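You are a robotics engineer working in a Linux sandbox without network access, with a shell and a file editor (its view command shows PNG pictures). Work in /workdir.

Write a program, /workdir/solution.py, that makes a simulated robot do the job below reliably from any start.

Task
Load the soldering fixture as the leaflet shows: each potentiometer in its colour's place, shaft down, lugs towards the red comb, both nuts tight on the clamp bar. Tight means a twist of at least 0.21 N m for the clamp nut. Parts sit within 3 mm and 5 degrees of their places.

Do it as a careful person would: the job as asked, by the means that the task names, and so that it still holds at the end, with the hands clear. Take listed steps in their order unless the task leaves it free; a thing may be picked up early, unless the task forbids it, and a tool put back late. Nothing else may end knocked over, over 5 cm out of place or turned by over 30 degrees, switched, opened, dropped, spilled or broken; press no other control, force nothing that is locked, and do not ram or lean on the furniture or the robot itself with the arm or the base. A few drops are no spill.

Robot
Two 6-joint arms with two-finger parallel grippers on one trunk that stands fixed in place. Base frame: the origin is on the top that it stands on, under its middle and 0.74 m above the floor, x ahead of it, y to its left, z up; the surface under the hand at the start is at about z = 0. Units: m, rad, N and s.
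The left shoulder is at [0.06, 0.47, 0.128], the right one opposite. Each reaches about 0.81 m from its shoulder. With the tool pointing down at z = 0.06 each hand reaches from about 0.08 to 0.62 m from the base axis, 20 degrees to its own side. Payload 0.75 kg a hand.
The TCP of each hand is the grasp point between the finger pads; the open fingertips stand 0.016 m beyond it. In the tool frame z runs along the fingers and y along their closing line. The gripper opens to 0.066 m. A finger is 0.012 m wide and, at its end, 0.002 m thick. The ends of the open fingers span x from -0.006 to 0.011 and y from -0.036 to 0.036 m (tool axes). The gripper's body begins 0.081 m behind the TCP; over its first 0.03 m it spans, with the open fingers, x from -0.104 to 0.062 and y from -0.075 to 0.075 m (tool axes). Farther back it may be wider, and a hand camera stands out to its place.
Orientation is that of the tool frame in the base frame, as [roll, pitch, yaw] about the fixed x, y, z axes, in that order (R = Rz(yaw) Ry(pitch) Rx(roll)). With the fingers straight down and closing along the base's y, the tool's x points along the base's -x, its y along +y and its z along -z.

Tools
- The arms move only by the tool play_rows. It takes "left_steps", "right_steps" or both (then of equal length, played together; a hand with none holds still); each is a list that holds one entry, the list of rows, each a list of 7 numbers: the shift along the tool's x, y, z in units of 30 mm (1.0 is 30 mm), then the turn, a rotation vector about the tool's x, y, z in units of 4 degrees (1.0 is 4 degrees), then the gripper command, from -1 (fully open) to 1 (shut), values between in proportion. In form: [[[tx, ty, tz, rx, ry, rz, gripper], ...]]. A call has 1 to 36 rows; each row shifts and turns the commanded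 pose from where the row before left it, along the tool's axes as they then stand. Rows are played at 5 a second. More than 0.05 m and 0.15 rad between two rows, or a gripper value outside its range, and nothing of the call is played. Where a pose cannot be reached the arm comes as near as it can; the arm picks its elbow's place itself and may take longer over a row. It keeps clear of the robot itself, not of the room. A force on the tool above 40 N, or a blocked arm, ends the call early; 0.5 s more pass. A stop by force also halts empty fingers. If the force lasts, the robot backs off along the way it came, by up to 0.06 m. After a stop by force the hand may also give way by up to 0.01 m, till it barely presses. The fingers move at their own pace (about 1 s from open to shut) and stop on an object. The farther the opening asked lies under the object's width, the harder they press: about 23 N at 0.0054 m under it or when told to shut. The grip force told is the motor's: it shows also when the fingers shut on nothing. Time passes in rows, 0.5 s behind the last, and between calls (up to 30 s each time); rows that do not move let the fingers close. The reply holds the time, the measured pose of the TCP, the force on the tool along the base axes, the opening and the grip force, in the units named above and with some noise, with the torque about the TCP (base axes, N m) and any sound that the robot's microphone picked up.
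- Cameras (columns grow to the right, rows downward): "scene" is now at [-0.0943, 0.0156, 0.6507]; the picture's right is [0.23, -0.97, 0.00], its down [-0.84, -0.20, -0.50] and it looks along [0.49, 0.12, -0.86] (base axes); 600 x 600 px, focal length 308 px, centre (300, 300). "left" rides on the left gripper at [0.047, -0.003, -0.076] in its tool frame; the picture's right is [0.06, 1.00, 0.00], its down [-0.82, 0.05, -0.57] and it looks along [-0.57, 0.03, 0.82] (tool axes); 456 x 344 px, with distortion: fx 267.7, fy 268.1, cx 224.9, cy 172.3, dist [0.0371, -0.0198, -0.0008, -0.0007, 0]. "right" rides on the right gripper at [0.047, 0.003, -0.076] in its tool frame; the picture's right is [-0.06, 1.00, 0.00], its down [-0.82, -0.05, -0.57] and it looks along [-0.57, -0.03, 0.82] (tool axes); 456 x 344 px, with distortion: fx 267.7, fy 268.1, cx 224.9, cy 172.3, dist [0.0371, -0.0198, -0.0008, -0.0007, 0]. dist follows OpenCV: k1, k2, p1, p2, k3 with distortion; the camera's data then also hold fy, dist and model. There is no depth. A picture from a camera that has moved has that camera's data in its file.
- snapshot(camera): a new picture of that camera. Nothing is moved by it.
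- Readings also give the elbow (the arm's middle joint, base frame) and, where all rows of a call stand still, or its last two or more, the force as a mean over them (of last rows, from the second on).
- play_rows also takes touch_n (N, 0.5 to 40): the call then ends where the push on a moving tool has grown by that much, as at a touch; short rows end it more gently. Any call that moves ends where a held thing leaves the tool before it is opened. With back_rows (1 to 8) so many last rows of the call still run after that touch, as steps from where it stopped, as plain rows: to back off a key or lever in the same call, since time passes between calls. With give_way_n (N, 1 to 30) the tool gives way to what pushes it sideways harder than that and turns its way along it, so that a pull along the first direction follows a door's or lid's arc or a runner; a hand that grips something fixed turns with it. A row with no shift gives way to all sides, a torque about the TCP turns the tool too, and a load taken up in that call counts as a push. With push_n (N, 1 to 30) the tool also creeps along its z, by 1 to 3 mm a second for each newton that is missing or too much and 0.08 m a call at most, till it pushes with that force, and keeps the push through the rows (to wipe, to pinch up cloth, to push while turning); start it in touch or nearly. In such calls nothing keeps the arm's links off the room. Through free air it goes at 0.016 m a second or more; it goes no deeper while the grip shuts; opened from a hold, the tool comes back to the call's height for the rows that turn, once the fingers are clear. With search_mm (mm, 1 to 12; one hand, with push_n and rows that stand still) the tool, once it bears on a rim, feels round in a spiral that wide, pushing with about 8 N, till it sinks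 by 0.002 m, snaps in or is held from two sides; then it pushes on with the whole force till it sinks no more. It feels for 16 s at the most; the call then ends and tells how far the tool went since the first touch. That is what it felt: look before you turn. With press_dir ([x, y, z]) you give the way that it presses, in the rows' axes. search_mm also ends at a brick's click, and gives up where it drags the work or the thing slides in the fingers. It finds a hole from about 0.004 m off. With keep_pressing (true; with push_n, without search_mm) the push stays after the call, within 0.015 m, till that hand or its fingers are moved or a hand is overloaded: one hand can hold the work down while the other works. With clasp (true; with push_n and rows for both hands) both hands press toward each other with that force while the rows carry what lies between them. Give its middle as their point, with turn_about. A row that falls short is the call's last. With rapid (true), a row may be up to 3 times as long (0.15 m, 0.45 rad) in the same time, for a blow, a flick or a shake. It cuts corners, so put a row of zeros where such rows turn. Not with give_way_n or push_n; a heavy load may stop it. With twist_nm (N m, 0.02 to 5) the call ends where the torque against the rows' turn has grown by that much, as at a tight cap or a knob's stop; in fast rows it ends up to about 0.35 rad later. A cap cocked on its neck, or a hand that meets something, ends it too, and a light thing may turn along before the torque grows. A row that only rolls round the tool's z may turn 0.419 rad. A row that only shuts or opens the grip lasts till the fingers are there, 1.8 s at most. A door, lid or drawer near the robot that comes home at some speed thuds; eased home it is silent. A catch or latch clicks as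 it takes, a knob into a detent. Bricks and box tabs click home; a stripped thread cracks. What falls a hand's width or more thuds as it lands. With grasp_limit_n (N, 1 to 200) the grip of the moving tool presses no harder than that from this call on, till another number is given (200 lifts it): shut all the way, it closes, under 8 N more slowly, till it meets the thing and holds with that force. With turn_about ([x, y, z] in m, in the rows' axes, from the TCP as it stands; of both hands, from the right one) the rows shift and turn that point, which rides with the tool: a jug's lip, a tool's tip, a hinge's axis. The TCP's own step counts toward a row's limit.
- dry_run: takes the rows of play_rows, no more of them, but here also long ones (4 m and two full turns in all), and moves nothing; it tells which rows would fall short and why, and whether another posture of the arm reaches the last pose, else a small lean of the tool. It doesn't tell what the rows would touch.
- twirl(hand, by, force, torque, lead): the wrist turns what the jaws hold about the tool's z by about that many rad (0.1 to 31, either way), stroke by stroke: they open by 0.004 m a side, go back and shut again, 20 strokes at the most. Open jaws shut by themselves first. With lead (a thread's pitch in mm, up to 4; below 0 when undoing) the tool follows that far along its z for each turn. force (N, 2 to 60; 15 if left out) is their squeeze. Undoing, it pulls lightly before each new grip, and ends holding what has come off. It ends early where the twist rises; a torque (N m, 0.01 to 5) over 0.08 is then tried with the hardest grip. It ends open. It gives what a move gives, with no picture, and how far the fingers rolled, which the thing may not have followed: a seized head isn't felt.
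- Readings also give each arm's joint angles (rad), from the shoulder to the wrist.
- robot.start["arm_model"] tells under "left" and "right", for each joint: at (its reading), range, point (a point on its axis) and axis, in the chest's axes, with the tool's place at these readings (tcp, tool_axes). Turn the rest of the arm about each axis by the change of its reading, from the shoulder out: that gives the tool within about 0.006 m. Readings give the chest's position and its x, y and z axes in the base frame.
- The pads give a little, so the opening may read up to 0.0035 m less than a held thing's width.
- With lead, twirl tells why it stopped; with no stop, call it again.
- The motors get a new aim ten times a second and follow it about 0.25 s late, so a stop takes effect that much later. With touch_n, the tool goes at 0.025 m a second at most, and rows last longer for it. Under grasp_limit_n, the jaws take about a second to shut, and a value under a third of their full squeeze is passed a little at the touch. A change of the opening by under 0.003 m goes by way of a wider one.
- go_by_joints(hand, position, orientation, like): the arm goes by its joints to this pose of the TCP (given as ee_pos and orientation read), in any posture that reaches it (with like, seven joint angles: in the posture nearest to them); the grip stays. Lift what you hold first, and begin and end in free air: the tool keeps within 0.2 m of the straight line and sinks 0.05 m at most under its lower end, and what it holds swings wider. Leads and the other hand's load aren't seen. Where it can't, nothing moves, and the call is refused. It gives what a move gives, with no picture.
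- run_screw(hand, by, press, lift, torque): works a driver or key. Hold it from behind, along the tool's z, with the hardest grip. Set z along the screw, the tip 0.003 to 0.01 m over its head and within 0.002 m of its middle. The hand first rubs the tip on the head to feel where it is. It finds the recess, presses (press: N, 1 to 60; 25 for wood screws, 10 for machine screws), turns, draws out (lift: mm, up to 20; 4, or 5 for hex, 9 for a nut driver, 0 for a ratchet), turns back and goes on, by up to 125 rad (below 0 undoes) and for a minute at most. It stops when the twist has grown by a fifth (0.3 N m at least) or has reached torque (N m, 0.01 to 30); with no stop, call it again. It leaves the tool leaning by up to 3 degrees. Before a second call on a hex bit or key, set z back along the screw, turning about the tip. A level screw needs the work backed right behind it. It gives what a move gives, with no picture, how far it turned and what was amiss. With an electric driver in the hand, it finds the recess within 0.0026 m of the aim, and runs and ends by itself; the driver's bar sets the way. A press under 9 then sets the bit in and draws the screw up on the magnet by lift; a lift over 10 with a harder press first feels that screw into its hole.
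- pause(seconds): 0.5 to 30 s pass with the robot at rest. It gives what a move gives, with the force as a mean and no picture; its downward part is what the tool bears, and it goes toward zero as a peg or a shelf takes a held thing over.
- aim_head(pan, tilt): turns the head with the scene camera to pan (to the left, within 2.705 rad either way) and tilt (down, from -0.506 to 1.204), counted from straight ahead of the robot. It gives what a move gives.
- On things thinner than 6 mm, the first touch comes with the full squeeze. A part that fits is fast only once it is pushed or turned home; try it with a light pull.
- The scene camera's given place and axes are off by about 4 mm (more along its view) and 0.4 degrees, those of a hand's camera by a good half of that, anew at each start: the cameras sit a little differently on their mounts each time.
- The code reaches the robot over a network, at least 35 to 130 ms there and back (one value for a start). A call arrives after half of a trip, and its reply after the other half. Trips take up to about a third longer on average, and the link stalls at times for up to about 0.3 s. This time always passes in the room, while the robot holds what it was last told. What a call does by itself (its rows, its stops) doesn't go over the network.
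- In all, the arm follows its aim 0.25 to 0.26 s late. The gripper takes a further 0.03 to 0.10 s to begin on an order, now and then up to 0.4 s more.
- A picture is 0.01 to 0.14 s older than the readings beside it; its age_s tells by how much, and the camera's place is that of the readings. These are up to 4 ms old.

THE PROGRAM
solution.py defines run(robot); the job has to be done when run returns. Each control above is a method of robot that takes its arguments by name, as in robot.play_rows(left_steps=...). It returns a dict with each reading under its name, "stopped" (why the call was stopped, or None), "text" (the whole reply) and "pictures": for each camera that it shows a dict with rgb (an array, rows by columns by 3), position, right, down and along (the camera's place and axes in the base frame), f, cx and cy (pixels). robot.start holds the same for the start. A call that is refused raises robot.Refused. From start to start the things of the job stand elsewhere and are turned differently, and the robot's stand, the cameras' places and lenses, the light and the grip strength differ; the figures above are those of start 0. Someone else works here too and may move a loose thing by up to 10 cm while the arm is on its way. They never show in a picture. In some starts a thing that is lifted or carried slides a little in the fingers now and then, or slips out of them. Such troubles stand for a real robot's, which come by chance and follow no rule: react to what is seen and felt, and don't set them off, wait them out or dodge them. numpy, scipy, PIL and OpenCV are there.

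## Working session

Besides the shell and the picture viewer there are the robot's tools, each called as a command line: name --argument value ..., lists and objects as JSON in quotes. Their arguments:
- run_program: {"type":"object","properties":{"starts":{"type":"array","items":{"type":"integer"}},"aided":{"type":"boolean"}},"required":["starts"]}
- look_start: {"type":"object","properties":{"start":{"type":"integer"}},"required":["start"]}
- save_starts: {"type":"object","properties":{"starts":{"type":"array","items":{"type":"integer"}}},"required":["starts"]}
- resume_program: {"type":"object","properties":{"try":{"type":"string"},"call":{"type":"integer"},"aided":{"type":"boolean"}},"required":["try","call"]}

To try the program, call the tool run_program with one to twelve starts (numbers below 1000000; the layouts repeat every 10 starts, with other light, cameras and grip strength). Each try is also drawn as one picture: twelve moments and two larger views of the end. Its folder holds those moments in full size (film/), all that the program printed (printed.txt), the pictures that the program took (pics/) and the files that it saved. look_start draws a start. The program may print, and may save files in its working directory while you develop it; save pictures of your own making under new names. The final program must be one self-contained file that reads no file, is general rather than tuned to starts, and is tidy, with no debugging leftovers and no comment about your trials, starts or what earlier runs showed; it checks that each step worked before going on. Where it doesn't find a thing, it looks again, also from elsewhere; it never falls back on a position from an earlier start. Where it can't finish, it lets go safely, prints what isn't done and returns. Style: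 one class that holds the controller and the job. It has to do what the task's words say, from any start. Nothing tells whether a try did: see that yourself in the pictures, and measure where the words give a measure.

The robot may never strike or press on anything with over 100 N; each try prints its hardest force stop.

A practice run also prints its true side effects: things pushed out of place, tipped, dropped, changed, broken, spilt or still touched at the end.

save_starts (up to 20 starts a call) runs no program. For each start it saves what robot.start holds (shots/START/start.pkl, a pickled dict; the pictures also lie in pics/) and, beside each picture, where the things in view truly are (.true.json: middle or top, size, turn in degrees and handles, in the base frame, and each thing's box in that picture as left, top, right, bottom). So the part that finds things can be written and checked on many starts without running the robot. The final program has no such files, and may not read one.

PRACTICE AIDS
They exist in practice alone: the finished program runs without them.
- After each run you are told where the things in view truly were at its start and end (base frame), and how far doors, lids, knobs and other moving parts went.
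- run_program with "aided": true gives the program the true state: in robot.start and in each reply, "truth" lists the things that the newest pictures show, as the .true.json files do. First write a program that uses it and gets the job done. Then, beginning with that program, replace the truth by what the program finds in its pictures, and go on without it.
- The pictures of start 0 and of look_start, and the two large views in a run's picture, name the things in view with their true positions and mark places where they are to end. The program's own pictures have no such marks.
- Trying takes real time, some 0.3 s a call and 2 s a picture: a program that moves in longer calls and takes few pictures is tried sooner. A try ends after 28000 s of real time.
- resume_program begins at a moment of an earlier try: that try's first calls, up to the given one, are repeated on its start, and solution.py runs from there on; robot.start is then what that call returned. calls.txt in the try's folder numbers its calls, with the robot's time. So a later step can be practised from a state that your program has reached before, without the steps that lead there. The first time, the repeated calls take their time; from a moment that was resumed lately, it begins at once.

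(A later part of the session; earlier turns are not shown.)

```bash
cd /workdir && cat src/50_handle.py
```

```text
    # ------------------------------------------------------------------ choosing how to move a part

    @staticmethod
    def other(hand):
        return "right" if hand == "left" else "left"

    def wide(self, name):
        """The opening with which the fingers pass a part's sides."""
        return (WIDTH[self.things[name].kind] + 11) * MM

    def holds(self, hand, name, pose, among, room, rise=0.028, farthest=LIFTING_REACH):
        """The cost of each grasp with which a hand can come down on a part at this pose."""
        found = {}
        if name == "nest" and self.radius(hand, pose) > farthest:
            return found
        for index in among:
            grasp = grasps(self.things[name].kind)[index]
            tool = pose @ grasp.pose
            if lean_of(tool) > 56 * DEG or abs(tool[2, 1]) > 0.6:
                continue
            q, above = self.reach(hand, tool), self.reach(hand, shift(z=rise) @ tool)
            if q is None or above is None:
                continue
            gaps = self.gaps(hand, q, room, self.wide(name))
            if np.all(gaps > (0.005, 0.001, 0.002)):
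                gaps = np.minimum(gaps, self.gaps(hand, above, room, self.wide(name)))
                tight = np.maximum(1 - gaps / (0.018, 0.005, 0.003), 0) @ (4, 5, 2)
                stretched = max(0.9 - above[2], 0) * 5
                if np.all(gaps > (0.005, 0.001, 0.002)):
                    found[index] = (lean_of(tool) / 0.4) ** 2 + tight + stretched + 0.1 * abs(q[5]) + grasp.cost
        return found

    def spots(self, name, hand):
        """Free poses on the table that this hand and the left one reach, the better ones first."""
        kind, cell, corner = self.things[name].kind, 4 * MM, np.array([-0.3, -0.6])
        free = np.ones((320, 300), np.uint8)
        for pose, body in self.bodies([*SIDE, name]) + [(self.pose("plate"), each) for each in (self.WALLS_BULK, self.CLUTTER_BULK)]:
            for low, high in body.boxes[body.boxes[:, 0, 2] < 0.05]:
                cv2.fillConvexPoly(free, cv2.convexHull(np.int32((apply(pose, box(*zip(low, high)))[:, :2] - corner) / cell)), 0)
        room = cv2.distanceTransform(free, cv2.DIST_L2, 5) * cell
        places = np.array([(x, y, 0) for x, y in product(np.arange(0.05, 0.55, 0.012), np.arange(-0.25, 0.5, 0.012))])
        places = places[self.on_bench(places, 40)]
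        radii = np.array([np.linalg.norm((places - self.arms[each].shoulder)[:, :2], axis=1) for each in ("left", hand)])
        strain = np.maximum(np.abs(radii - 0.42) - 0.11, 0).sum(axis=0) / 0.03
        if kind == "nest":
            spare = np.minimum(LIFTING_REACH - radii[0], LOWERING_REACH - radii[1])
            strain = np.where(spare > 0, np.maximum(0.05 - spare, 0) / 0.015, np.inf)
        options = []
        for rest, yaw in product(rests(kind), np.arange(0, 360, 10 if kind in BARS else 45) * DEG):
            outline = apply(spin(z=yaw) @ rest, self.shapes[kind].cloud[::5])
            column, row = np.int32((places[:, None] + outline)[..., :2] / cell - corner / cell).T
            gap = room[row, column].min(axis=0)
            cost = np.where(gap > 0.012, strain + np.maximum((0.03 if kind in BARS else 0.06) - gap, 0) / 0.01, np.inf)
            cost += self.random.random(len(cost))
            options += [(cost[k], shift(*places[k]) @ spin(z=yaw) @ rest) for k in np.argsort(cost)[:3] if cost[k] < np.inf]
        return [pose for _, pose in sorted(options, key=lambda option: option[0])]

    def plan(self, name, step):
        """The next move of a part: hand, grasp, and either its seat or a spot on the table from which it gets on."""
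        kind = self.things[name].kind
        ways = grasps(kind)
        rooms = {hand: self.room(hand, [name, *SIDE]) for hand in SIDE}
        takes = {hand: self.holds(hand, name, self.pose(name), range(len(ways)), rooms[hand]) for hand in SIDE}
        steep = [k for k, way in enumerate(ways) if lean_of(way.pose) < step.lean * DEG + 0.01]
        seats = [(2 * cost + self.awkwardness(step, seat @ ways[k].pose), k, seat) for seat in step.seats
                 for k, cost in self.holds("left", name, self.pose(step.base) @ seat, steep, rooms["left"], step.rise + 0.012).items()]
        direct = [(cost + takes["left"][k], k, seat) for cost, k, seat in seats if k in takes["left"]]
        if direct:
            _, k, seat = min(direct, key=lambda option: option[0])
            return SimpleNamespace(hand="left", grasp=ways[k], seat=seat, spot=None)
        stages = [{k: cost for cost, k, _ in sorted(seats, key=lambda option: -option[0])}]
        if kind in COLOURS:
            stages += [{k: 0 for k, way in enumerate(ways) if lean_of(way.pose) < limit * DEG} for limit in (51, 141)]
        for wanted in stages:
            if move := self.stopover(name, takes, wanted, rooms):
                return move
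        raise RuntimeError(f"no hand can bring {step.label} to its place")

    def stopover(self, name, takes, wanted, rooms):
        """The best move of a part to a spot on the table, or None."""
        options = [option for hand in SIDE if takes[hand]
                   for option in islice(self.stopovers(name, hand, takes[hand], wanted, rooms), 10)]
        if not options:
            return None
        _, hand, k, spot = min(options, key=lambda option: option[0])
        return SimpleNamespace(hand=hand, grasp=grasps(self.things[name].kind)[k], seat=None, spot=spot)

    def stopovers(self, name, hand, takes, wanted, rooms):
        """Spots where a hand can leave a part so that the left one gets a wanted grasp: cost, hand, grasp, spot."""
        ways = grasps(self.things[name].kind)
        for rank, spot in enumerate(self.spots(name, hand)):
            onward = [k for k in wanted if lean_of(spot @ ways[k].pose) < 56 * DEG]
            if onward and (puts := self.holds(hand, name, spot, takes, rooms[hand], farthest=LOWERING_REACH)):
                if again := self.holds("left", name, spot, onward, rooms["left"]):
                    k = min(puts, key=lambda k: puts[k] + takes[k])
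                    yield puts[k] + takes[k] + min(again[j] + wanted[j] for j in again) + 0.03 * rank, hand, k, spot

    @staticmethod
    def awkwardness(step, tool):
        """The camera best looks to the left: the other hand watches a bar's right end, and a nut gets a whole stroke."""
        return 4 * (1 - tool[0, 0]) if step.kind == "nut" else 2.0 * (step.kind in BARS and tool[0, 0] < 0)

    # ------------------------------------------------------------------ taking and leaving a part

    def confirm(self, hand, name):
        """Checks from just above that a part still lies where it was, and refines that."""
        kind = self.things[name].kind
        self.loosen(name, in_units([0.4, 0.4, 0.2, 0.2, 0.2, 0.3]))
        views = [self.view(camera) for camera in ([hand, "scene"] if kind in BARS else [hand])]
        if self.look(views, name).get(name, 0) < 0.62:
            self.things[name].examined = False
            raise RuntimeError(f"the {kind} part has been moved")

    def shut_on(self, hand, kind):
        self.grip(hand, 0)
        if not -4.5 < self.arms[hand].opening / MM - WIDTH[kind] < 1.5:
            raise RuntimeError(f"the fingers did not shut on the {kind} part")

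    def pick(self, hand, name, grasp):
        """Takes a part and lifts it a little."""
        kind, hover = self.things[name].kind, shift(z=0.028)
        self.park(self.other(hand))
        self.travel(hand, hover @ self.pose(name) @ grasp.pose, self.wide(name))
        self.confirm(hand, name)
        key, pose = inverse(grasp.pose) @ grasp.pinch, self.pose(name)
        if np.linalg.norm((pose @ grasp.pinch - self.tool(hand) @ key)[:2, 3]) > 2.5 * MM:
            self.line(hand, shift(z=0.024) @ pose @ grasp.pose)
        self.line(hand, shift(z=1 * MM) @ pose @ grasp.pose)
        if (self.tool(hand) @ key - pose @ grasp.pinch)[2, 3] > 5 * MM:
            raise RuntimeError(f"the fingers met something above the {kind} part")
        self.settle(hand, key, pose @ grasp.pinch, [0.5, 0.35, 0.5, 0.7, 0.7, 0.7])
        self.shut_on(hand, kind)
        pinch = inverse(self.tool(hand)) @ pose @ grasp.pinch
        squared = frame(pinch[:3, 3] * (1, 0, 1), (0, turn_of(pinch)[1], 0))
        self.put(name, kind, squared @ inverse(grasp.pinch), [0] * 6, hand)
        self.things[name].pinch = grasp.pinch
        self.loosen(name, in_units([0.7, 0.25, 0.5, 0.3, 0.8, 0.3]), grasp.pinch)
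        self.line(hand, hover @ self.tool(hand))

    def carrying(self, name, pose):
        """The tool pose at which a held part has this pose."""
        return pose @ inverse(self.local_pose(name))

    def check_load(self, name, cameras):
        """Measures a held part, which may have slid in the fingers, and the things about it."""
        thing, views = self.things[name], [self.view(camera) for camera in cameras]
        self.loosen(name, in_units([2 if thing.kind in BARS else 0.25, 0.05, 0.25, 0.05, 0.5, 0.05]), thing.pinch)
        match = self.look(views, name).get(name, 0)
        if match < 0.72:
            self.loosen(name, in_units([5, 0.3, 4, 0.5, 6, 0.5]), thing.pinch)
            match = self.fit(views, [name], [name]).get(name, 0)
        if match < self.MATCH:
            raise RuntimeError(f"the {thing.kind} part has shifted in the fingers")

    def release(self, name, pose, spread):
        """Lets go of a part that rests at this pose and lifts the hand off it."""
        hand, kind = self.things[name].hand, self.things[name].kind
        self.grip(hand, self.wide(name))
        self.put(name, kind, pose, spread)
        self.things[name].examined = True
        self.line(hand, shift(z=0.028) @ self.tool(hand))

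    def lower(self, name, pose):
        """Sets a held part down on what bears it at this pose. Returns how far above that it stays."""
        hand = self.things[name].hand
        for beyond in (1.2, 3, 5):
            self.line(hand, self.carrying(name, shift(z=-beyond * MM) @ pose), 0.005, touching=True)
            height = (self.pose(name) - pose)[2, 3]
            if height < 0.6 * MM or self.arms[hand].push > self.TOUCH:
                break
        return height

    def put_down(self, name, spot):
        """Sets a held part on the table."""
        hand, kind = self.things[name].hand, self.things[name].kind
        self.travel(hand, self.carrying(name, shift(z=0.03) @ spot))
        self.check_load(name, [hand, "scene"] if kind in BARS else [hand])
        self.line(hand, self.carrying(name, shift(z=5 * MM) @ spot))
        self.settle(hand, self.local_pose(name), shift(z=4 * MM) @ spot, [3, 3, 2, 0.7, 0.7, 0.7])
        if self.lower(name, spot) > 4 * MM:
            raise RuntimeError(f"the {kind} part met something on its way down")
        self.release(name, shift(*(self.pose(name) - spot)[:2, 3]) @ spot, [1.5, 1.5, 0.2, 0.2, 0.2, 1])
        self.things[name].examined = False

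    def move_aside(self, name):
        """Takes a loose part that is in the way to a free spot."""
        kind = self.things[name].kind
        if kind in COLOURS and not self.things[name].examined:
            self.examine(name)
        rooms = {hand: self.room(hand, [name, *SIDE]) for hand in SIDE}
        among = range(len(grasps(kind)))
        takes = {hand: self.holds(hand, name, self.pose(name), among, rooms[hand]) for hand in SIDE}
        if not (move := self.stopover(name, takes, dict.fromkeys(among, 0), rooms)):
            raise RuntimeError(f"no hand can take the {kind} part out of the way")
        self.pick(move.hand, name, move.grasp)
        self.put_down(name, move.spot)

    def set_aside(self, name):
        """Gets rid of a held part whose pose in the fingers is in doubt: feels it down onto a free spot."""
        hand = self.things[name].hand
        self.lift(hand, max(0.078 - self.pose(name)[2, 3], 5 * MM))
        room, opening = self.room(hand), self.wide(name)
        tools = [self.carrying(name, spot) for spot in self.spots(name, hand)]
        for tool in sorted(tools, key=lambda tool: lean_of(tool) > 45 * DEG):
            joints = [self.reach(hand, shift(z=height) @ tool) for height in (0, 0.04)]
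            if all(q is not None and np.all(self.gaps(hand, q, room, opening) > (0.01, 0.005, 0.001)) for q in joints):
                break
        else:
            raise RuntimeError("there is no free spot to set a part down")
        self.travel(hand, shift(z=0.04) @ tool)
        for height in np.arange(0.02, -0.002, -0.004):
            if self.arms[hand].push < self.TOUCH:
                self.line(hand, shift(z=height) @ tool, 0.005, touching=True)
        self.grip(hand, opening)
        self.forget(name)

    # ------------------------------------------------------------------ fitting a part

    def insert(self, name, step, seat):
        """Brings a held part over its pins or hole and dips it till it goes in."""
        cameras, tolerance = ["left"], [0.3, 0.3, 1.2, 0.7, 0.7, 0.7]

        def at(height, aside=(0, 0)):
            return shift(*aside, step.rise + height * MM) @ self.pose(step.base) @ seat

        self.travel("left", self.carrying(name, at(14)))
        if step.kind in BARS:
            cameras, tolerance = ["left", "right", "scene"], [0.3, 0.3, 1.2, 0.6, 0.25, 0.12]
            end = apply(at(0), (STUD_X * MM * seat[0, 0], 0, 0))
            self.face("right", end, 0.17, range(30, 151, 15), (30, 20, 40, 50), [name, "plate", "nest", "comb"])
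        self.check_load(name, cameras)
        for attempt in range(9):
            aside = (attempt > 2) * 0.8 * MM * np.array([np.cos(2.4 * attempt), np.sin(2.4 * attempt)])
            self.line("left", self.carrying(name, at(5, aside)), 0.005)
            self.check_load(name, cameras)
            self.settle("left", self.local_pose(name), at(2.5, aside), tolerance)
            self.line("left", self.carrying(name, at(-4 if step.kind == "nut" else -5, aside)), 0.003, touching=True)
            miss = (self.pose(name) - at(0))[:3, 3] / MM
            if np.hypot(*miss[:2]) < 1.6 and self.catch_thread() if step.kind == "nut" else miss[2] < -2.6:
                return
            self.line("left", self.carrying(name, at(10)), 0.005, touching=True)
        raise RuntimeError(f"{step.label} did not go in")

    def sits(self, step):
        """Whether a step's part is where it belongs, as far as is known."""
        error = twist_of(inverse(self.pose(step.base) @ step.seat) @ self.pose(step.part))
        return np.all(np.abs(error) < in_units([2, 2, 2.2, 4, 4, 4.3]))

    def seat(self, name, step, seat):
        """Lowers a part that has gone in to its seat, lets go and checks how it sits."""
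        if self.lower(name, self.pose(step.base) @ seat) > 6 * MM:
            raise RuntimeError(f"{step.label} does not go down to its seat")
        spread = [0.5, 0.5, 1, 1.5, 1.5, 2] if step.kind in COLOURS else [0.4, 0.4, 0.3, 0.5, 0.1, 0.2]
        self.release(name, self.pose(step.base) @ seat, spread)
        step.part, step.seat = name, seat
        if self.look([self.view("left")], name).get(name, 0) < self.MATCH or not self.sits(step):
            step.part = None
            raise RuntimeError(f"{step.label} does not sit right")
        self.things[name].seated = True

    # ------------------------------------------------------------------ the nuts

    def catch_thread(self):
        """Gives a nut that is pressed on its stud a first stroke, and tries it with a light pull."""
        before = self.arms["left"].aim[5]
        self.roll("left", self.STROKE / 2)
        pressed = self.tool("left")
        self.line("left", shift(z=4.5 * MM) @ pressed, 0.003, touching=True)
        caught = (self.tool("left") - pressed)[2, 3] < 2 * MM
        if not caught:
            self.lift("left", 4 * MM)
            self.roll("left", before)
        return caught

    def note_nut(self, name, step, height):
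        """Notes a nut as standing on its stud, this far above the clamp bar."""
        step.part, step.seat = name, step.seats[0]
        self.put(name, "nut", self.pose(step.base) @ step.seat @ shift(z=height), [0.4, 0.4, 1, 0.3, 0.3, 0.05])
        self.things[name].seated = True

    def start_nut(self, name, step):
        """Notes a nut as having had its first stroke."""
        step.turned = self.STROKE
        self.note_nut(name, step, step.rise - 0.002)

    def drop_nut(self, step):
        self.forget(step.part)
        step.part, step.done = None, False

    def nut_height(self, step):
        return (inverse(self.pose(step.base) @ step.seat) @ self.pose(step.part))[2, 3]

    def round_nut(self, step, above=0.0, heading=None):
        """The tool pose with the fingers round a nut on its stud, by default rolled as they are."""
        x, y = -self.tool("left")[:2, 0]
        centre = apply(self.pose(step.base) @ step.seat, (0, 0, self.nut_height(step) + 0.0198 + above))
        return tool_down(centre, np.arctan2(y, x) if heading is None else heading)

    def visit_nut(self, step):
        """Brings the open fingers down round a nut on its stud, if the camera sees it there."""
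        self.park("right")
        self.travel("left", self.round_nut(step, 0.028, -90 * DEG), self.wide(step.part))
        self.note_nut(step.part, step, self.nut_height(step))
        if self.look([self.view("left")], step.part).get(step.part, 0) < self.MATCH:
            self.drop_nut(step)
            raise RuntimeError(f"{step.label} is not on its stud")
        self.line("left", self.round_nut(step))
        self.settle("left", np.eye(4), self.round_nut(step), [0.5, 0.5, 1, 0.7, 0.7, 90])

    def run_down(self, step):
        """Spins a nut down, stroke by stroke, till it is about a turn above the clamp bar."""
        while step.turned < 2 * np.pi * (step.rise - 0.0026) / PITCH:
            self.roll("left", -self.STROKE / 2)
            self.settle("left", np.eye(4), self.round_nut(step), [0.7, 0.7, 1.5, 1, 1, 90])
            self.shut_on("left", "nut")
            step.turned += self.STROKE
            self.roll("left", self.STROKE / 2)
            self.grip("left", self.wide(step.part))
            self.note_nut(step.part, step, self.nut_height(step) - PITCH * self.STROKE / (2 * np.pi))
        self.lift("left", 0.028)

    def twirl(self, by, **more):
        """Turns the nut between the fingers; returns why that ended."""
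        reply = self.note(self.robot.twirl(hand="left", by=by, lead=np.sign(by) * PITCH / MM, **more))
        self.arms["left"].grip = 1 - 2 * self.arms["left"].opening / FULL_OPENING
        self.guess_aim("left")
        return reply["stopped"] or ""

    def tighten(self, left, right):
        """Tightens both nuts by turns. The clamp bar rocks on the potentiometers, so the first is only set close."""
        for visit, step in enumerate((right, left, right, left)):
            self.visit_nut(step)
            self.note_nut(step.part, step, 0)
            if visit == 0:
                ended = any(self.twirl(12) for _ in range(4))
                self.twirl(-1.2)
            else:
                ended = any("torque asked for" in self.twirl(12, torque=self.TORQUE) for _ in range(5))
            self.grip("left", self.wide(step.part))
            self.lift("left", 0.028)
            if not ended:
                raise RuntimeError(f"{step.label} does not get tight")
```

```bash
cd /workdir && cat src/30_motion.py src/35_plan.py
```

```text
    # ------------------------------------------------------------------ moving

    def note(self, reply):
        """Takes in a reply's readings; the fine TCP position sharpens the coarsely rounded angles."""
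        for hand, arm in self.arms.items():
            q = arm.signs * np.array(reply[hand + "_joint angles"])[arm.joints]
            read, tcp, twists = self.read_pose(reply, hand), self.links(hand, q)[-1], self.joint_twists(hand, q)
            rows = np.vstack([12 * (twists[:3] + np.cross(twists[3:].T, tcp[:3, 3]).T), twists[3:], np.eye(6)])
            misses = np.r_[12 * (read - tcp)[:3, 3], turn_of(read @ inverse(tcp)), np.zeros(6)]
            arm.q = q + np.linalg.lstsq(rows, misses, rcond=None)[0]
            arm.opening, arm.push = reply[hand + "_opening"], reply[hand + "_wrist_force"][2]
        return reply

    def play(self, hand, aims):
        """Commands these joint angles, one set a row; a row that would be too long is split."""
        arm = self.arms[hand]
        rows, ends = [], []
        for aim in aims:
            start = ends[-1] if ends else arm.aim
            step = inverse(self.links(hand, start)[-1]) @ self.links(hand, aim)[-1]
            parts = int(max(np.linalg.norm(step[:3, 3]) / 0.046, np.linalg.norm(turn_of(step)) / 0.14)) + 1
            if np.array_equal(aim[:5], start[:5]):
                parts = int(abs(aim[5] - start[5]) / 0.4) + 1
            for part in range(1, parts + 1):
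                before = ends[-1] if ends else arm.aim
                ends.append(start + (aim - start) * part / parts)
                step = inverse(self.links(hand, before)[-1]) @ self.links(hand, ends[-1])[-1]
                rows.append(np.r_[step[:3, 3] / 0.03, turn_of(step) / (4 * DEG), arm.grip].round(9).tolist())
        for first in range(0, len(rows), 36):
            reply = self.note(self.robot.play_rows(**{hand + "_steps": [rows[first:first + 36]]}))
            arm.aim = ends[first:first + 36][-1]
            if reply["stopped"] or "out of reach" in reply["text"]:
                self.guess_aim(hand)
                raise RuntimeError(f"the {hand} arm stopped: {reply['stopped'] or 'out of reach'}")

    def guess_aim(self, hand):
        """Notes that the arm's aim is known only roughly, as after a stop."""
        arm = self.arms[hand]
        arm.aim = arm.q - (self.lag(hand, arm.q, True) + self.lag(hand, arm.q, False)) / 2
        arm.aim_known = False

    def regain_aim(self, hand):
        """Gives the arm an aim that is known exactly, about where it is; for free air."""
        arm = self.arms[hand]
        self.guess_aim(hand)
        pose = self.links(hand, arm.aim)[-1]
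        readings = np.zeros(7)
        readings[arm.joints] = arm.signs * arm.aim
        self.note(self.robot.go_by_joints(hand=hand, position=pose[:3, 3].tolist(), like=readings.tolist(),
                                          orientation=Rotation.from_matrix(pose[:3, :3]).as_euler("xyz").tolist()))
        arm.aim_known = True

    def lag(self, hand, q, rising):
        """How far each joint comes to rest off its aim, by the way that it came; the shoulder's grows with its load."""
        _, shoulder, elbow, _, wrist, tcp = self.links(hand, np.r_[0, q[1:]])
        lever = np.dot((0.3, 0.45, 0.25), [link[0, 3] - shoulder[0, 3] for link in (elbow, wrist, tcp)])
        sag = np.eye(6)[1] * max(lever, 0.08)
        weight = np.array([0, 0.008, 0.014, 0, 0, 0]) * (self.load_of(hand) == "nest")
        return self.arms[hand].learnt + weight + np.where(rising, self.RISING_LAG + 0.015 * sag, self.FALLING_LAG + 0.108 * sag)

    def slack(self, hand):
        """How far each joint's aim has to go before the joint turns back."""
        return self.lag(hand, self.arms[hand].q, False) - self.lag(hand, self.arms[hand].q, True)

    def glide(self, hand, path, touching=False):
        """Drives the joints along a path of one set of angles a row, and learns their lag unless they may touch."""
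        arm = self.arms[hand]
        q, aim, rising, slack = arm.q, arm.aim, arm.rising, self.slack(hand)
        aims, moved = [], np.zeros(6, bool)
        for goal in path:
            moving = np.abs(goal - q) > np.where((goal > q) == rising, 1e-4, 0.05 * slack)
            turning = moving & ((goal > q) != rising)
            rising = rising ^ turning
            if turning.any():
                aim = np.where(turning, q - self.lag(hand, q, rising), aim)
                aims.append(aim)
            q = np.where(moving, goal, q)
            aim = np.where(moving, q - self.lag(hand, q, rising), aim)
            aims.append(aim)
            moved |= moving
        arm.rising = rising
        self.play(hand, aims)
        if not touching and arm.push < self.TOUCH:
            surprise = moved * (arm.q - arm.aim - self.lag(hand, arm.q, rising))
            arm.learnt = arm.learnt + 0.5 * np.clip(surprise, -0.02, 0.02)

    def line(self, hand, pose, pace=0.012, touching=False):
        """Moves the tool straight to a pose nearby."""
        start = self.tool(hand)
        step, turn = (pose - start)[:3, 3], turn_of(inverse(start) @ pose)
        rows = max(np.linalg.norm(step), 0.15 * np.linalg.norm(turn)) / pace
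        path = [self.joints_for(hand, shift(*share * step) @ start @ frame(turn=share * turn)) for share in ramp(rows)]
        if any(q is None for q in path):
            raise RuntimeError(f"the {hand} hand cannot reach along a line")
        self.glide(hand, path, touching)

    def lift(self, hand, height):
        """Raises the arm's aim straight up, wherever it lies, as far as the arm reaches."""
        start = self.links(hand, self.arms[hand].aim)[-1]
        aims = [self.solve(hand, shift(z=share * height) @ start) for share in ramp(height / 0.01)]
        self.play(hand, [aim for aim in aims if aim is not None])

    def roll(self, hand, angle):
        """Rolls the wrist briskly to this angle of its joint."""
        arm = self.arms[hand]
        arm.rising = np.r_[arm.rising[:5], angle > arm.aim[5]]
        self.play(hand, [np.r_[arm.aim[:5], angle]])

    def grip(self, hand, opening):
        """Opens the fingers so far, or shuts them for an opening of zero."""
        arm = self.arms[hand]
        arm.grip = 1 - 2 * opening / FULL_OPENING
        self.play(hand, [arm.aim])

    def rates(self, hand, key):
        """How each joint moves a frame that rides on the tool, in that frame's axes."""
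        to_key = inverse(self.tool(hand) @ key) @ self.footing(hand)
        return adjoint(to_key) @ self.joint_twists(hand, self.arms[hand].q + self.value(hand)[:6])

    def correction(self, hand, key, goal, tolerance):
        """Joint steps that bring a frame on the tool to a goal. A joint stays if moving it would blur more than
        it mends, as after a turn back."""
        arm, slack, scale = self.arms[hand], self.slack(hand), in_units(tolerance)
        rows = self.rates(hand, key) / scale[:, None]
        wanted = twist_of(inverse(self.tool(hand) @ key) @ goal) / scale
        options = []
        for used in map(np.array, product((False, True), repeat=6)):
            step = np.zeros(6)
            step[used] = np.linalg.lstsq(rows[:, used], wanted, rcond=None)[0]
            blur = used * np.where((step > 0) == arm.rising, 8e-4, 1.2e-3 + 0.06 * slack)
            options.append((np.sum((wanted - rows @ step) ** 2) + np.sum((rows * blur) ** 2) + used.any(), step))
        return min(options, key=lambda option: option[0])[1]

    def settle(self, hand, key, goal, tolerance):
        """Nudges the joints till a frame on the tool is about at a goal."""
        for _ in range(4):
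            step = self.correction(hand, key, goal, tolerance)
            if not step.any() or self.arms[hand].push > 2 * self.TOUCH:
                break
            self.glide(hand, [self.arms[hand].q + step])

    # ------------------------------------------------------------------ keeping clear

    def reach(self, hand, pose):
        """Joint angles for this tool pose, or None if there are none that work well."""
        q = self.joints_for(hand, pose)
        return q if q is not None and np.all((self.POSTURES[:, 0] < q) & (q < self.POSTURES[:, 1])) else None

    def radius(self, hand, pose):
        return np.linalg.norm((pose[:3, 3] - self.arms[hand].shoulder)[:2])

    def load_of(self, hand):
        return next((name for name, thing in self.things.items() if thing.hand == hand), None)

    def room(self, hand, skip=()):
        """What this arm must not meet: the walls alone, and everything."""
        bench = self.pose("plate") if "plate" in self.things else shift(z=-2)
        walls = [(bench, self.WALLS_BULK)]
        return merged(walls), merged(walls + [(bench, self.CLUTTER_BULK)] + self.bodies([hand, self.load_of(hand), *skip]))

    def gaps(self, hand, q, room, opening, load=None):
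        """How clear the arm's links and the hand with its load are of the room, and how high the hand is."""
        upper_arm, forearm, gripper = self.arm_bodies(hand, q, opening)
        carried = [gripper] + ([(gripper[0] @ self.local_pose(load), self.shapes[self.things[load].kind])] if load else [])
        return np.array([min(distance(*upper_arm, room[0]), distance(*forearm, room[1])),
                         min(distance(*body, room[1]) for body in carried),
                         min(apply(pose, body.cloud)[:, 2].min() for pose, body in carried)])

    def rows_between(self, hand, start, goal):
        """How many rows a move by the joints takes."""
        step = inverse(self.links(hand, start)[-1]) @ self.links(hand, goal)[-1]
        return max(np.linalg.norm(step[:3, 3]) / 0.04, np.linalg.norm(turn_of(step)) / 0.125, np.abs(goal - start).max() / 0.135)

    def waypoints(self, hand, start, goal):
        """Places to pass through: above both ends, farther in and out, and in the open between them."""
        found = []
        for q, out, up in product((start, goal), (0, 0.05, 0.12, -0.06, -0.14), (0.025, 0.07, 0.15)):
            found.append(self.reach(hand, shift(out * np.cos(q[0]), out * np.sin(q[0]), up) @ self.tool(hand, q)))
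        for share, radius, height in product((0, 0.5, 1), (0.3, 0.42), (0.15, 0.27)):
            base = start[0] + share * (goal[0] - start[0])
            place = (*self.arms[hand].shoulder[:2] + radius * np.array([np.cos(base), np.sin(base)]), height)
            if (q := self.reach(hand, tool_down(place, base))) is not None:
                found += [np.r_[q[:5], roll] for roll in {0: [start[5]], 1: [goal[5]]}.get(share, [start[5], goal[5]])]
        farthest = max(LIFTING_REACH, self.radius(hand, self.tool(hand, goal)) + MM) if self.load_of(hand) == "nest" else np.inf
        return [q for q in found if q is not None and self.radius(hand, self.tool(hand, q)) < farthest]

    def route(self, hand, goal, opening, margin):
        """The quickest chain of joint moves to a goal that keeps a margin (less near its ends), or None."""
        start, room, load = self.arms[hand].q, self.room(hand), self.load_of(hand)
        ends = [(self.tool(hand, q)[:3, 3], self.gaps(hand, q, room, opening, load)) for q in (start, goal)]

        def clear(q):
            place = self.tool(hand, q)[:3, 3]
            need = np.min([gaps - MM + 12 * margin * np.linalg.norm(place - end) * np.array([0.3, 1, 3]) for end, gaps in ends]
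                          + [(margin, margin, 0.036 + margin)], axis=0)
            return np.all(self.gaps(hand, q, room, opening, load) >= need)

        def passable(a, b):
            count = int(self.rows_between(hand, a, b) * 2.5) + 3
            shares = sorted((np.arange(count) + 0.5) / count, key=lambda share: share * count * 0.618 % 1)
            return all(clear(a + (b - a) * share) for share in [0.03, 0.97, *shares])

        if passable(start, goal):
            return [start, goal]
        nodes = [start, goal, *filter(clear, self.waypoints(hand, start, goal))]
        costs = np.array([[self.rows_between(hand, a, b) + 3 for b in nodes] for a in nodes])
        costs[0, 1], passed = np.inf, set()
        while (before := dijkstra(costs, indices=0, return_predecessors=True)[1])[1] >= 0:
            chain = [1]
            while chain[0]:
                chain.insert(0, before[chain[0]])
            for edge in set(zip(chain, chain[1:])) - passed:
                if not passable(nodes[edge[0]], nodes[edge[1]]):
                    costs[edge] = costs[edge[::-1]] = np.inf
                    break
                passed.add(edge)
            else:
                return [nodes[index] for index in chain]
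        return None

    def travel(self, hand, pose, opening=None):
        """Brings the tool to a pose by a clear way; an empty hand may change its opening meanwhile."""
        arm = self.arms[hand]
        if not arm.aim_known:
            self.regain_aim(hand)
        goal = self.joints_for(hand, pose)
        widest = max(arm.opening, opening or 0)
        chains = (self.route(hand, goal, widest, margin) for margin in (0.018, 0.009, 0.004) if goal is not None)
        if not (chain := next(filter(None, chains), None)):
            raise RuntimeError(f"the {hand} arm has no clear way")
        if opening:
            arm.grip = 1 - 2 * opening / FULL_OPENING
        care = 1.6 if self.load_of(hand) == "nest" else 1
        self.glide(hand, [a + (b - a) * share for a, b in zip(chain, chain[1:])
                          for share in ramp(max(care * self.rows_between(hand, a, b), 1.1))])
        if opening and abs(arm.opening - opening) > 1.5 * MM:
            self.grip(hand, opening)

    def park(self, hand):
        """Takes an arm to its side, out of the other's way and the head's view."""
        pose = tool_down((0.33, 0.42 * SIDE[hand], 0.28), 0)
        if np.abs(twist_of(inverse(self.tool(hand)) @ pose) / in_units([40, 40, 40, 20, 20, 20])).max() > 1:
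            self.travel(hand, pose)
```

```bash
cd /workdir && cat src/40_look.py src/60_job.py dev.py full.py e4.py build.py
```

```text
    # ------------------------------------------------------------------ looking

    def view(self, camera):
        return self.make_view(camera, self.robot.snapshot(camera=camera)["pictures"][camera])

    def look(self, views, name=None):
        """Fits everything known to these pictures, with a wider search for one thing."""
        names = [each for each, thing in self.things.items()
                 if thing.kind != "leaflet" and (thing.examined or thing.kind not in COLOURS)]
        large = [each for each in self.named("plate", "rack", *BARS) if each != name and not self.things[each].hand]
        return self.fit(views, names, large, [name] if name else [])

    def face(self, hand, point, span, headings=range(0, 360, 30), leans=(0, 15, -15, 30, -30, 45), skip=()):
        """Brings a hand's camera to see a point from a distance, in the open part of its picture."""
        sight = self.mount(hand)[:3, 3] + span * np.array([-np.sin(17 * DEG), 0, np.cos(17 * DEG)])
        options, room = [], self.room(hand)
        for heading, lean, farther in product(headings, leans, (0, 0.035, 0.08)):
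            pose = tool_down(point, heading * DEG, lean * DEG) @ shift(*-sight * (1 + farther / span))
            if (q := self.reach(hand, pose)) is not None:
                cost = self.rows_between(hand, self.arms[hand].q, q) + abs(lean - leans[0]) / 2 + farther / 0.003
                options.append((cost, q, pose))
        for _, q, pose in sorted(options, key=lambda option: option[0]):
            if np.all(self.gaps(hand, q, room, FULL_OPENING) > (0.012, 0.02, 0.05)) and not self.hidden(
                    (pose @ self.mount(hand))[:3, 3], np.array([point]), [hand, *skip])[0]:
                return self.travel(hand, pose, FULL_OPENING)
        raise RuntimeError(f"the {hand} camera has no clear view")

    def calibrate(self, hand):
        """Looks at the bench in several postures, so that the arm's errors become known."""
        plate = self.pose("plate")
        if hand == "left":
            plans = [((-170, -25), 0.3, 0, 0), ((-160, -25), 0.22, -90, 15), ((-160, -25), 0.19, 60, -15), ((150, -25), 0.2, -60, 20)]
        else:
            plans = [((230, -50), 0.3, 60, 0), ((170, -30), 0.22, 90, 20), ((270, -60), 0.2, 0, -10), ((250, -90), 0.2, 160, 0)]
        good = 0
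        for place, span, heading, lean in plans:
            self.face(hand, apply(plate, np.array([*place, 30]) * MM), span, [heading + turn for turn in (0, 30, -30, 60, -60)],
                      [lean + more for more in (0, 15, -15, 30)], self.named(*COLOURS, "nut"))
            view = self.view(hand)
            large = self.named("plate", "rack", *BARS)
            good += max(self.fit([view], large + self.named("nut"), large).values(), default=0) > 0.7
        if good < 2:
            raise RuntimeError(f"the {hand} camera's pictures do not fit the bench")

    def survey(self):
        """Looks over the bench from the head: notes the parts that are new or have moved, forgets those gone."""
        view = self.view("scene")
        match = self.look([view])
        for kind in BARS:
            if kind not in self.things or not self.things[kind].seated:
                self.find_block(view, kind)
        for name in self.named("nut"):
            if not self.things[name].seated and match.get(name, 0) < 0.7:
                self.forget(name)
        step = self.open_step()
        if step and step.kind == "nut" and not step.part:
            self.start_nut(self.new_name("nut"), step)
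            if self.fit([view], [step.part]).get(step.part, 0) < 0.7:
                self.drop_nut(step)
        self.spot_pots(view)
        self.spot_nuts(view)

    def seek(self, kind):
        """Looks for a missing part from the head, then with the hands' cameras all over the bench."""
        for hand in ("right", "left"):
            self.park(hand)
        self.survey()
        for x, y in ((0, -40), (-170, 60), (-300, 0), (-170, -150), (0, -200), (40, 110), (200, -180), (220, 60), (350, -100)):
            if self.loose(kind):
                return
            hand = "left" if x < 100 else "right"
            self.park(self.other(hand))
            try:
                self.face(hand, apply(self.pose("plate"), (x * MM, y * MM, 0.02)), 0.27, skip=list(self.things))
            except RuntimeError as trouble:
                print("trouble:", trouble)
                continue
            view = self.view(hand)
            self.look([view])
            if kind in BARS:
                self.find_block(view, kind)
            self.spot_pots(view)
            self.spot_nuts(view)
        if not self.loose(kind):
            raise RuntimeError(f"no loose {kind} part is in sight")

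    def examine(self, name):
        """Finds how a potentiometer stands, from close by, and does the same for its neighbours."""
        centre = apply(self.pose(name), (0, 0, 0.026))
        hand = "left" if np.linalg.norm((centre - self.arms["left"].shoulder)[:2]) < 0.62 else "right"
        self.park(self.other(hand))
        self.things[name].examined = False
        self.face(hand, centre, 0.145, skip=self.named(*COLOURS))
        view = self.view(hand)
        self.look([view])
        self.spot_pots(view)
        for each in self.named(*COLOURS):
            pixel, size = self.pot_pixel(view, each)
            if not self.things[each].examined and (each == name or size > 21 and self.shows(view, each, pixel, 2 * size)):
                self.identify([view], each)
        if name not in self.things or not self.things[name].examined:
            if name in self.things:
                self.forget(name)
            raise RuntimeError("a potentiometer was not where it had been seen")


    # ------------------------------------------------------------------ the job

    @staticmethod
    def steps():
        """The leaflet's steps: the part, what it sits on and how, the height at which it enters, the tool's most lean."""
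        def step(label, kind, base, place, rise, yaws=(0,), lean=30):
            seats = [frame(np.multiply(place, MM), (0, 0, yaw * DEG)) for yaw in yaws]
            return SimpleNamespace(label=label, kind=kind, base=base, seats=seats, rise=rise * MM, lean=lean,
                                   part=None, seat=None, turned=0, done=False)
        clamp_seat, stud = NEST_TOP + POT_TOP - SHAFT, STUD_TOP - PLATE_TOP
        nut_seat = clamp_seat + CLAMP_TOP
        listed = [step("the nest bar", "nest", "plate", (0, 0, PLATE_TOP), stud),
                  step("the comb", "comb", "plate", (0, PIN_Y, PLATE_TOP), PIN_TOP - PLATE_TOP, (0, 180))]
        listed += [step(f"the {colour} potentiometer for place {k + 1}", colour, "nest", (x, 0, NEST_TOP - SHAFT), SHAFT, lean=40)
                   for colour in COLOURS for k, x in enumerate(PLACES_X) if PLACE_COLOURS[k] == colour]
        listed.append(step("the clamp bar", "clamp", "nest", (0, 0, clamp_seat), stud - clamp_seat, (0, 180)))
        return listed + [step(f"the {side} nut", "nut", "nest", (-s * STUD_X, 0, nut_seat), stud - nut_seat, range(0, 360, 90), 0)
                         for side, s in SIDE.items()]

    def open_step(self):
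        return next((step for step in self.todo if not step.done), None)

    def prepare(self):
        """Finds the fixture and all about it, and calibrates both arms."""
        start = self.note(self.robot.start)
        for hand in SIDE:
            self.fit_fingers(self.make_view(hand, start["pictures"][hand]))
        view = self.make_view("scene", start["pictures"]["scene"])
        if not self.find_block(view, "plate"):
            raise RuntimeError("the fixture's plate is not in sight")
        self.put("plate", "plate", self.pose("plate"), [0] * 6)
        self.find_leaflet(view)
        self.find_block(view, "rack")
        for hand in ("right", "left"):
            self.park(hand)
        self.survey()
        for hand in ("right", "left"):
            self.calibrate(hand)
            self.park("right")

    def loose(self, kind):
        return [name for name in self.named(kind) if not self.things[name].seated]

    def choose(self, kind):
        """The loose part of a kind to take next: one that lies on the fixture, else one little tried and near."""
        if not self.loose(kind):
            self.seek(kind)
        name = min(self.loose(kind), key=lambda name: (not self.on_fixture(name), self.tries[name],
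                                                       np.linalg.norm((self.pose(name) - self.tool("left"))[:2, 3])))
        self.tries[name] += 1
        return name

    def fetch(self, step):
        """Takes up a part for a step, by way of the table if it must be turned over or handed across."""
        name = self.choose(step.kind)
        for _ in range(5):
            if step.kind in COLOURS and not self.things[name].examined:
                self.examine(name)
            move = self.plan(name, step)
            self.pick(move.hand, name, move.grasp)
            if move.spot is None:
                return name, move.seat
            self.put_down(name, move.spot)
        raise RuntimeError(f"{step.label} does not come to hand")

    def load(self, step):
        """Does one step, or what is left of it."""
        if step.part:
            self.visit_nut(step)
        else:
            name, seat = self.fetch(step)
            self.insert(name, step, seat)
            if step.kind == "nut":
                self.start_nut(name, step)
                self.grip("left", self.wide(name))
            else:
                self.seat(name, step, seat)
        if step.kind == "nut":
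            self.run_down(step)
        step.done = True

    def inspect(self, *kinds):
        """Looks along the fixture from close by; returns the steps of these kinds whose parts do not sit right."""
        steps = [step for step in self.todo if step.kind in kinds]
        for step in steps:
            spread = [0.3, 0.3, 0.6, 1, 1, 1] if step.kind in COLOURS else [0.2, 0.2, 0.5, 0.2, 0.15, 0.05]
            self.loosen(step.part, in_units(spread))
        self.park("right")
        best = Counter()
        for x in (-95, 0, 95):
            self.face("left", apply(self.pose("plate"), (x * MM, 0, 0.04)), 0.16, (0, -30, 30, -60), skip=list(self.things))
            best |= self.look([self.view("left")])
        return [step for step in steps if best[step.part] < self.MATCH or not self.sits(step)]

    def on_fixture(self, name):
        x, y, _ = apply(inverse(self.pose("plate")) @ self.pose(name), self.shapes[self.things[name].kind].cloud).T / MM
        return np.any((np.abs(x) < 158) & (-76 < y) & (y < 22))

    def clear_fixture(self, step):
        """Takes loose parts that have come to lie on the fixture, and that this step has no use for, to the table."""
        for name in [name for kind in WIDTH if kind != step.kind for name in self.loose(kind)]:
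            if name in self.things and self.on_fixture(name):
                self.move_aside(name)

    def free_hand(self, hand):
        """After a trouble: opens an empty hand, sets down what a hand still holds, and lifts it clear."""
        arm, name = self.arms[hand], self.load_of(hand)
        if name and arm.opening < 5 * MM:
            self.forget(name)
        elif name:
            self.set_aside(name)
        if arm.grip > 0.99:
            self.grip(hand, max(arm.opening + 0.008, 0.025))
        if (low := 0.11 - self.tool(hand)[2, 3]) > 0:
            self.lift(hand, low)

    def recover(self):
        """Frees both hands and looks over the bench anew."""
        self.note(self.robot.pause(seconds=1))
        for hand in SIDE:
            self.free_hand(hand)
        for hand in ("right", "left"):
            self.park(hand)
        self.survey()

    def advance(self):
        """Does the next thing that is open."""
        if not (step := self.open_step()):
            self.tighten(*self.todo[-2:])
            self.tight = True
        elif step.kind == "clamp" and (wrong := self.inspect("comb", *COLOURS)):
            for step in wrong:
                self.things[step.part].seated = self.things[step.part].examined = step.done = False
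                step.part = None
            raise RuntimeError(f"{step.label} does not sit right")
        else:
            self.clear_fixture(step)
            self.load(step)

    def work(self):
        """The whole job. A trouble is met by freeing the hands, looking again and going on from what is found."""
        troubles, upset = Counter(), False
        self.prepare()
        while not self.tight and max(troubles.values(), default=0) < 8:
            try:
                if upset:
                    self.recover()
                upset = False
                self.advance()
            except (RuntimeError, self.robot.Refused) as trouble:
                print("trouble:", trouble)
                troubles[sum(step.done for step in self.todo)] += 1
                upset = True
        if self.tight:
            for step in self.inspect("comb", "clamp", "nut"):
                step.done = False

    def finish(self):
        """Leaves the hands empty and clear, and tells what is not done."""
        for action, hand in product((self.free_hand, self.park), ("right", "left")):
            try:
                action(hand)
            except (RuntimeError, self.robot.Refused) as trouble:
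                print("trouble:", trouble)
        undone = [step.label for step in self.todo if not step.done] + ["tightening the nuts"] * (not self.tight)
        print("Not done: " + ", ".join(undone) if undone else "The fixture is loaded and both nuts are tight.")


def run(robot):
    loader = FixtureLoader(robot)
    try:
        loader.work()
    except (RuntimeError, robot.Refused) as trouble:
        print("trouble:", trouble)
    loader.finish()

# ---------------------------------------------------------------- development only
import pickle, time, os, traceback, functools
np.set_printoptions(precision=2, suppress=True, linewidth=200)
class Recorder:
    def __init__(self, robot, start=None, calls=0):
        self._r = robot; self.log = []; self.start = start or robot.start; self.Refused = robot.Refused; self.calls = calls; self.t = 0; self.last = robot.start
    def __getattr__(self, name):
        f = getattr(self._r, name)
        def call(**k):
            self.calls += 1
            try: r = f(**k)
            except self.Refused as e:
                self.log.append((name, k, {'refused': str(e)})); print('REFUSED', name, e); raise
            self.t = r.get('t', self.t)
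            if 't' in r: self.last = r
            if r.get('stopped') or name == 'twirl' or 'sound' in r.get('text', '') or 'heard' in r.get('text', ''):
                print('   !!', name, [l for l in r['text'].splitlines() if not l.startswith(('left_', 'right_', 'chest', 'head', 'left joints', 'right joints'))])
            self.log.append((name, k, r)); return r
        return call
    def save(self):
        pickle.dump((self.start, self.log), open('log.pkl', 'wb'))
def overlay(L, view, sc=2):
    im = cv2.resize((255*(view.rgb.clip(0,255)/255)**0.7).astype(np.uint8)[...,::-1], None, fx=sc, fy=sc, interpolation=cv2.INTER_CUBIC)
    for e in L.edges:
        if e.view is view:
            for i, p in enumerate(e.pixel):
                ok = e.trust[i] > 0.2 and abs(e.miss[i]) < e.rough[i]
                cv2.circle(im, tuple(np.int32(((p+.5)*sc-.5)*16).tolist()), 12, (0,255,0) if ok else (0,0,255), -1, cv2.LINE_AA, 4)
    return im
def mm(T): 
    t = twist_of(T); return ' '.join(f'{v:.2f}' for v in np.r_[t[:3]*1e3, t[3:]/DEG])
class Dev(FixtureLoader):
    fits = 0
    def say(self, *a): print(f'[{self.robot.calls} {self.robot.t:.0f}s]', *a, flush=True)
    def view(self, camera):
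        v = super().view(camera); v.call = self.robot.calls; return v
    def fit(self, views, names, *s):
        before = {h: self.tool(h) for h in SIDE}; loc = {n: self.local_pose(n) for n in names if self.things[n].hand}
        m = super().fit(views, names, *s); self.fits += 1
        cams = [v.camera for v in views]
        self.say('  fit', self.fits, cams, {k: round(float(x), 2) for k, x in m.items()},
                 *[f'd{h[0]} {mm(inverse(before[h]) @ self.tool(h))}' for h in SIDE if h in cams],
                 *[f'| in hand {mm(inverse(p) @ self.local_pose(n))}' for n, p in loc.items() if 'finger' not in n])
        for v in views: cv2.imwrite(f'f{self.fits:03d}_{v.camera}.jpg', overlay(self, v), [cv2.IMWRITE_JPEG_QUALITY, 88])
        return m
    def glide(self, hand, path, touching=False):
        super().glide(hand, path, touching)
        self.say('  glide', hand[0], len(path), 'touch' if touching else '', 'dq', (self.arms[hand].q - path[-1])*1e3, 'miss mm', ((self.tool(hand) - self.tool(hand, path[-1]))[:3, 3])*1e3, 'F', self.robot.last[hand + '_wrist_force'])
    def settle(self, hand, key, goal, tolerance):
        super().settle(hand, key, goal, tolerance); self.say(' settled', mm(inverse(goal) @ self.tool(hand) @ key))
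    def line(self, hand, pose, pace=0.012, touching=False):
        super().line(hand, pose, pace, touching); n = self.load_of(hand)
        if touching and n: self.say(' touched', n, mm(inverse(pose @ self.local_pose(n)) @ self.pose(n)), 'z', round(self.pose(n)[2, 3]*1e3, 1), 'push', self.arms[hand].push)
    def release(self, name, pose, spread):
        self.say('release', name, mm(inverse(pose) @ self.pose(name))); super().release(name, pose, spread)
    def grip(self, hand, opening):
        super().grip(hand, opening); self.say('  grip', hand, opening, self.arms[hand].opening, self.robot.last[hand + '_grip_force'])
    def plan(self, name, step):
        t = time.time(); m = super().plan(name, step)
        self.say('plan', name, mm(self.pose(name)), m.hand, 'grasp', mm(m.grasp.pose), 'seat' if m.spot is None else 'spot ' + mm(m.spot), round(time.time() - t, 1)); return m
    def route(self, hand, goal, opening, margin):
        t = time.time(); r = super().route(hand, goal, opening, margin)
        self.say('  route', hand, margin, r and len(r), self.tool(hand, goal)[:3, 3]*1e3, goal, round(time.time() - t, 1)); return r
    def checkpoint(self, tag):
        d = {k: v for k, v in self.__dict__.items() if k not in ('robot', 'shapes', 'surface', 'edges')}
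        pickle.dump((self.robot.start, self.robot.calls, d), open(f'cp_{self.robot.calls}.pkl', 'wb')); self.say('CHECKPOINT', tag, self.robot.calls)
    def advance(self):
        self.checkpoint('advance %d' % sum(s.done for s in self.todo)); self.robot.save(); super().advance()
    def recover(self):
        self.checkpoint('recover'); self.robot.save(); super().recover()
    def prepare(self):
        if 'plate' not in self.things: super().prepare()
    def catch_thread(self):
        r = super().catch_thread(); self.say('CATCH', r); return r
    def twirl(self, by, **k):
        r = super().twirl(by, **k); self.say('TWIRL', by, k, r); return r
    def sits(self, step):
        r = super().sits(step); self.say('SITS', step.part, r, mm(inverse(self.pose(step.base) @ step.seat) @ self.pose(step.part))); return r
    def survey(self):
        super().survey(); self.say('SURVEY', {n: (self.pose(n)[:3, 3]*1e3).round().tolist() for n, t in self.things.items() if not t.seated})
    def identify(self, views, name):
        r = super().identify(views, name); self.say('identify', name, r, mm(self.pose(name))); return r
def revive(robot, path):
    start, calls, d = pickle.load(open(path, 'rb')); R = Recorder(robot, start, calls); L = Dev(R); L.__dict__.update(d); return L
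def run(robot):
    L = revive(robot, RESUME) if RESUME else Dev(Recorder(robot))
    try: experiment(L)
    except Exception: print(traceback.format_exc())
    L.robot.save()
RESUME=None
def experiment(L):
    print('wall',time.strftime('%X'))
    try: L.work()
    except (RuntimeError, L.robot.Refused) as e: print('trouble:',e)
    L.finish();print('wall',time.strftime('%X'))
RESUME='/workdir/runs/013_start0/cp_346.pkl'
def experiment(L):
    L.note(L.robot._r.start)
    for n in L.named('nut'): L.loosen(n,in_units([3,3,0,0,0,0]))
    old=L.todo;L.todo=L.steps()
    for o,s in zip(old[:11],L.todo):
        s.part=o.part;s.done=True;s.seat=min(s.seats,key=lambda t:np.abs(twist_of(inverse(L.pose(s.base)@t)@L.pose(s.part))).max())
    L.work();L.finish()
import sys,glob
s=''.join(open(f).read() for f in sorted(glob.glob('/workdir/src/[0-9]*.py')))
for f in sys.argv[1:]: s+='\n'+open(f).read()
compile(s,'s','exec');open('/workdir/solution.py','w').write(s)
```

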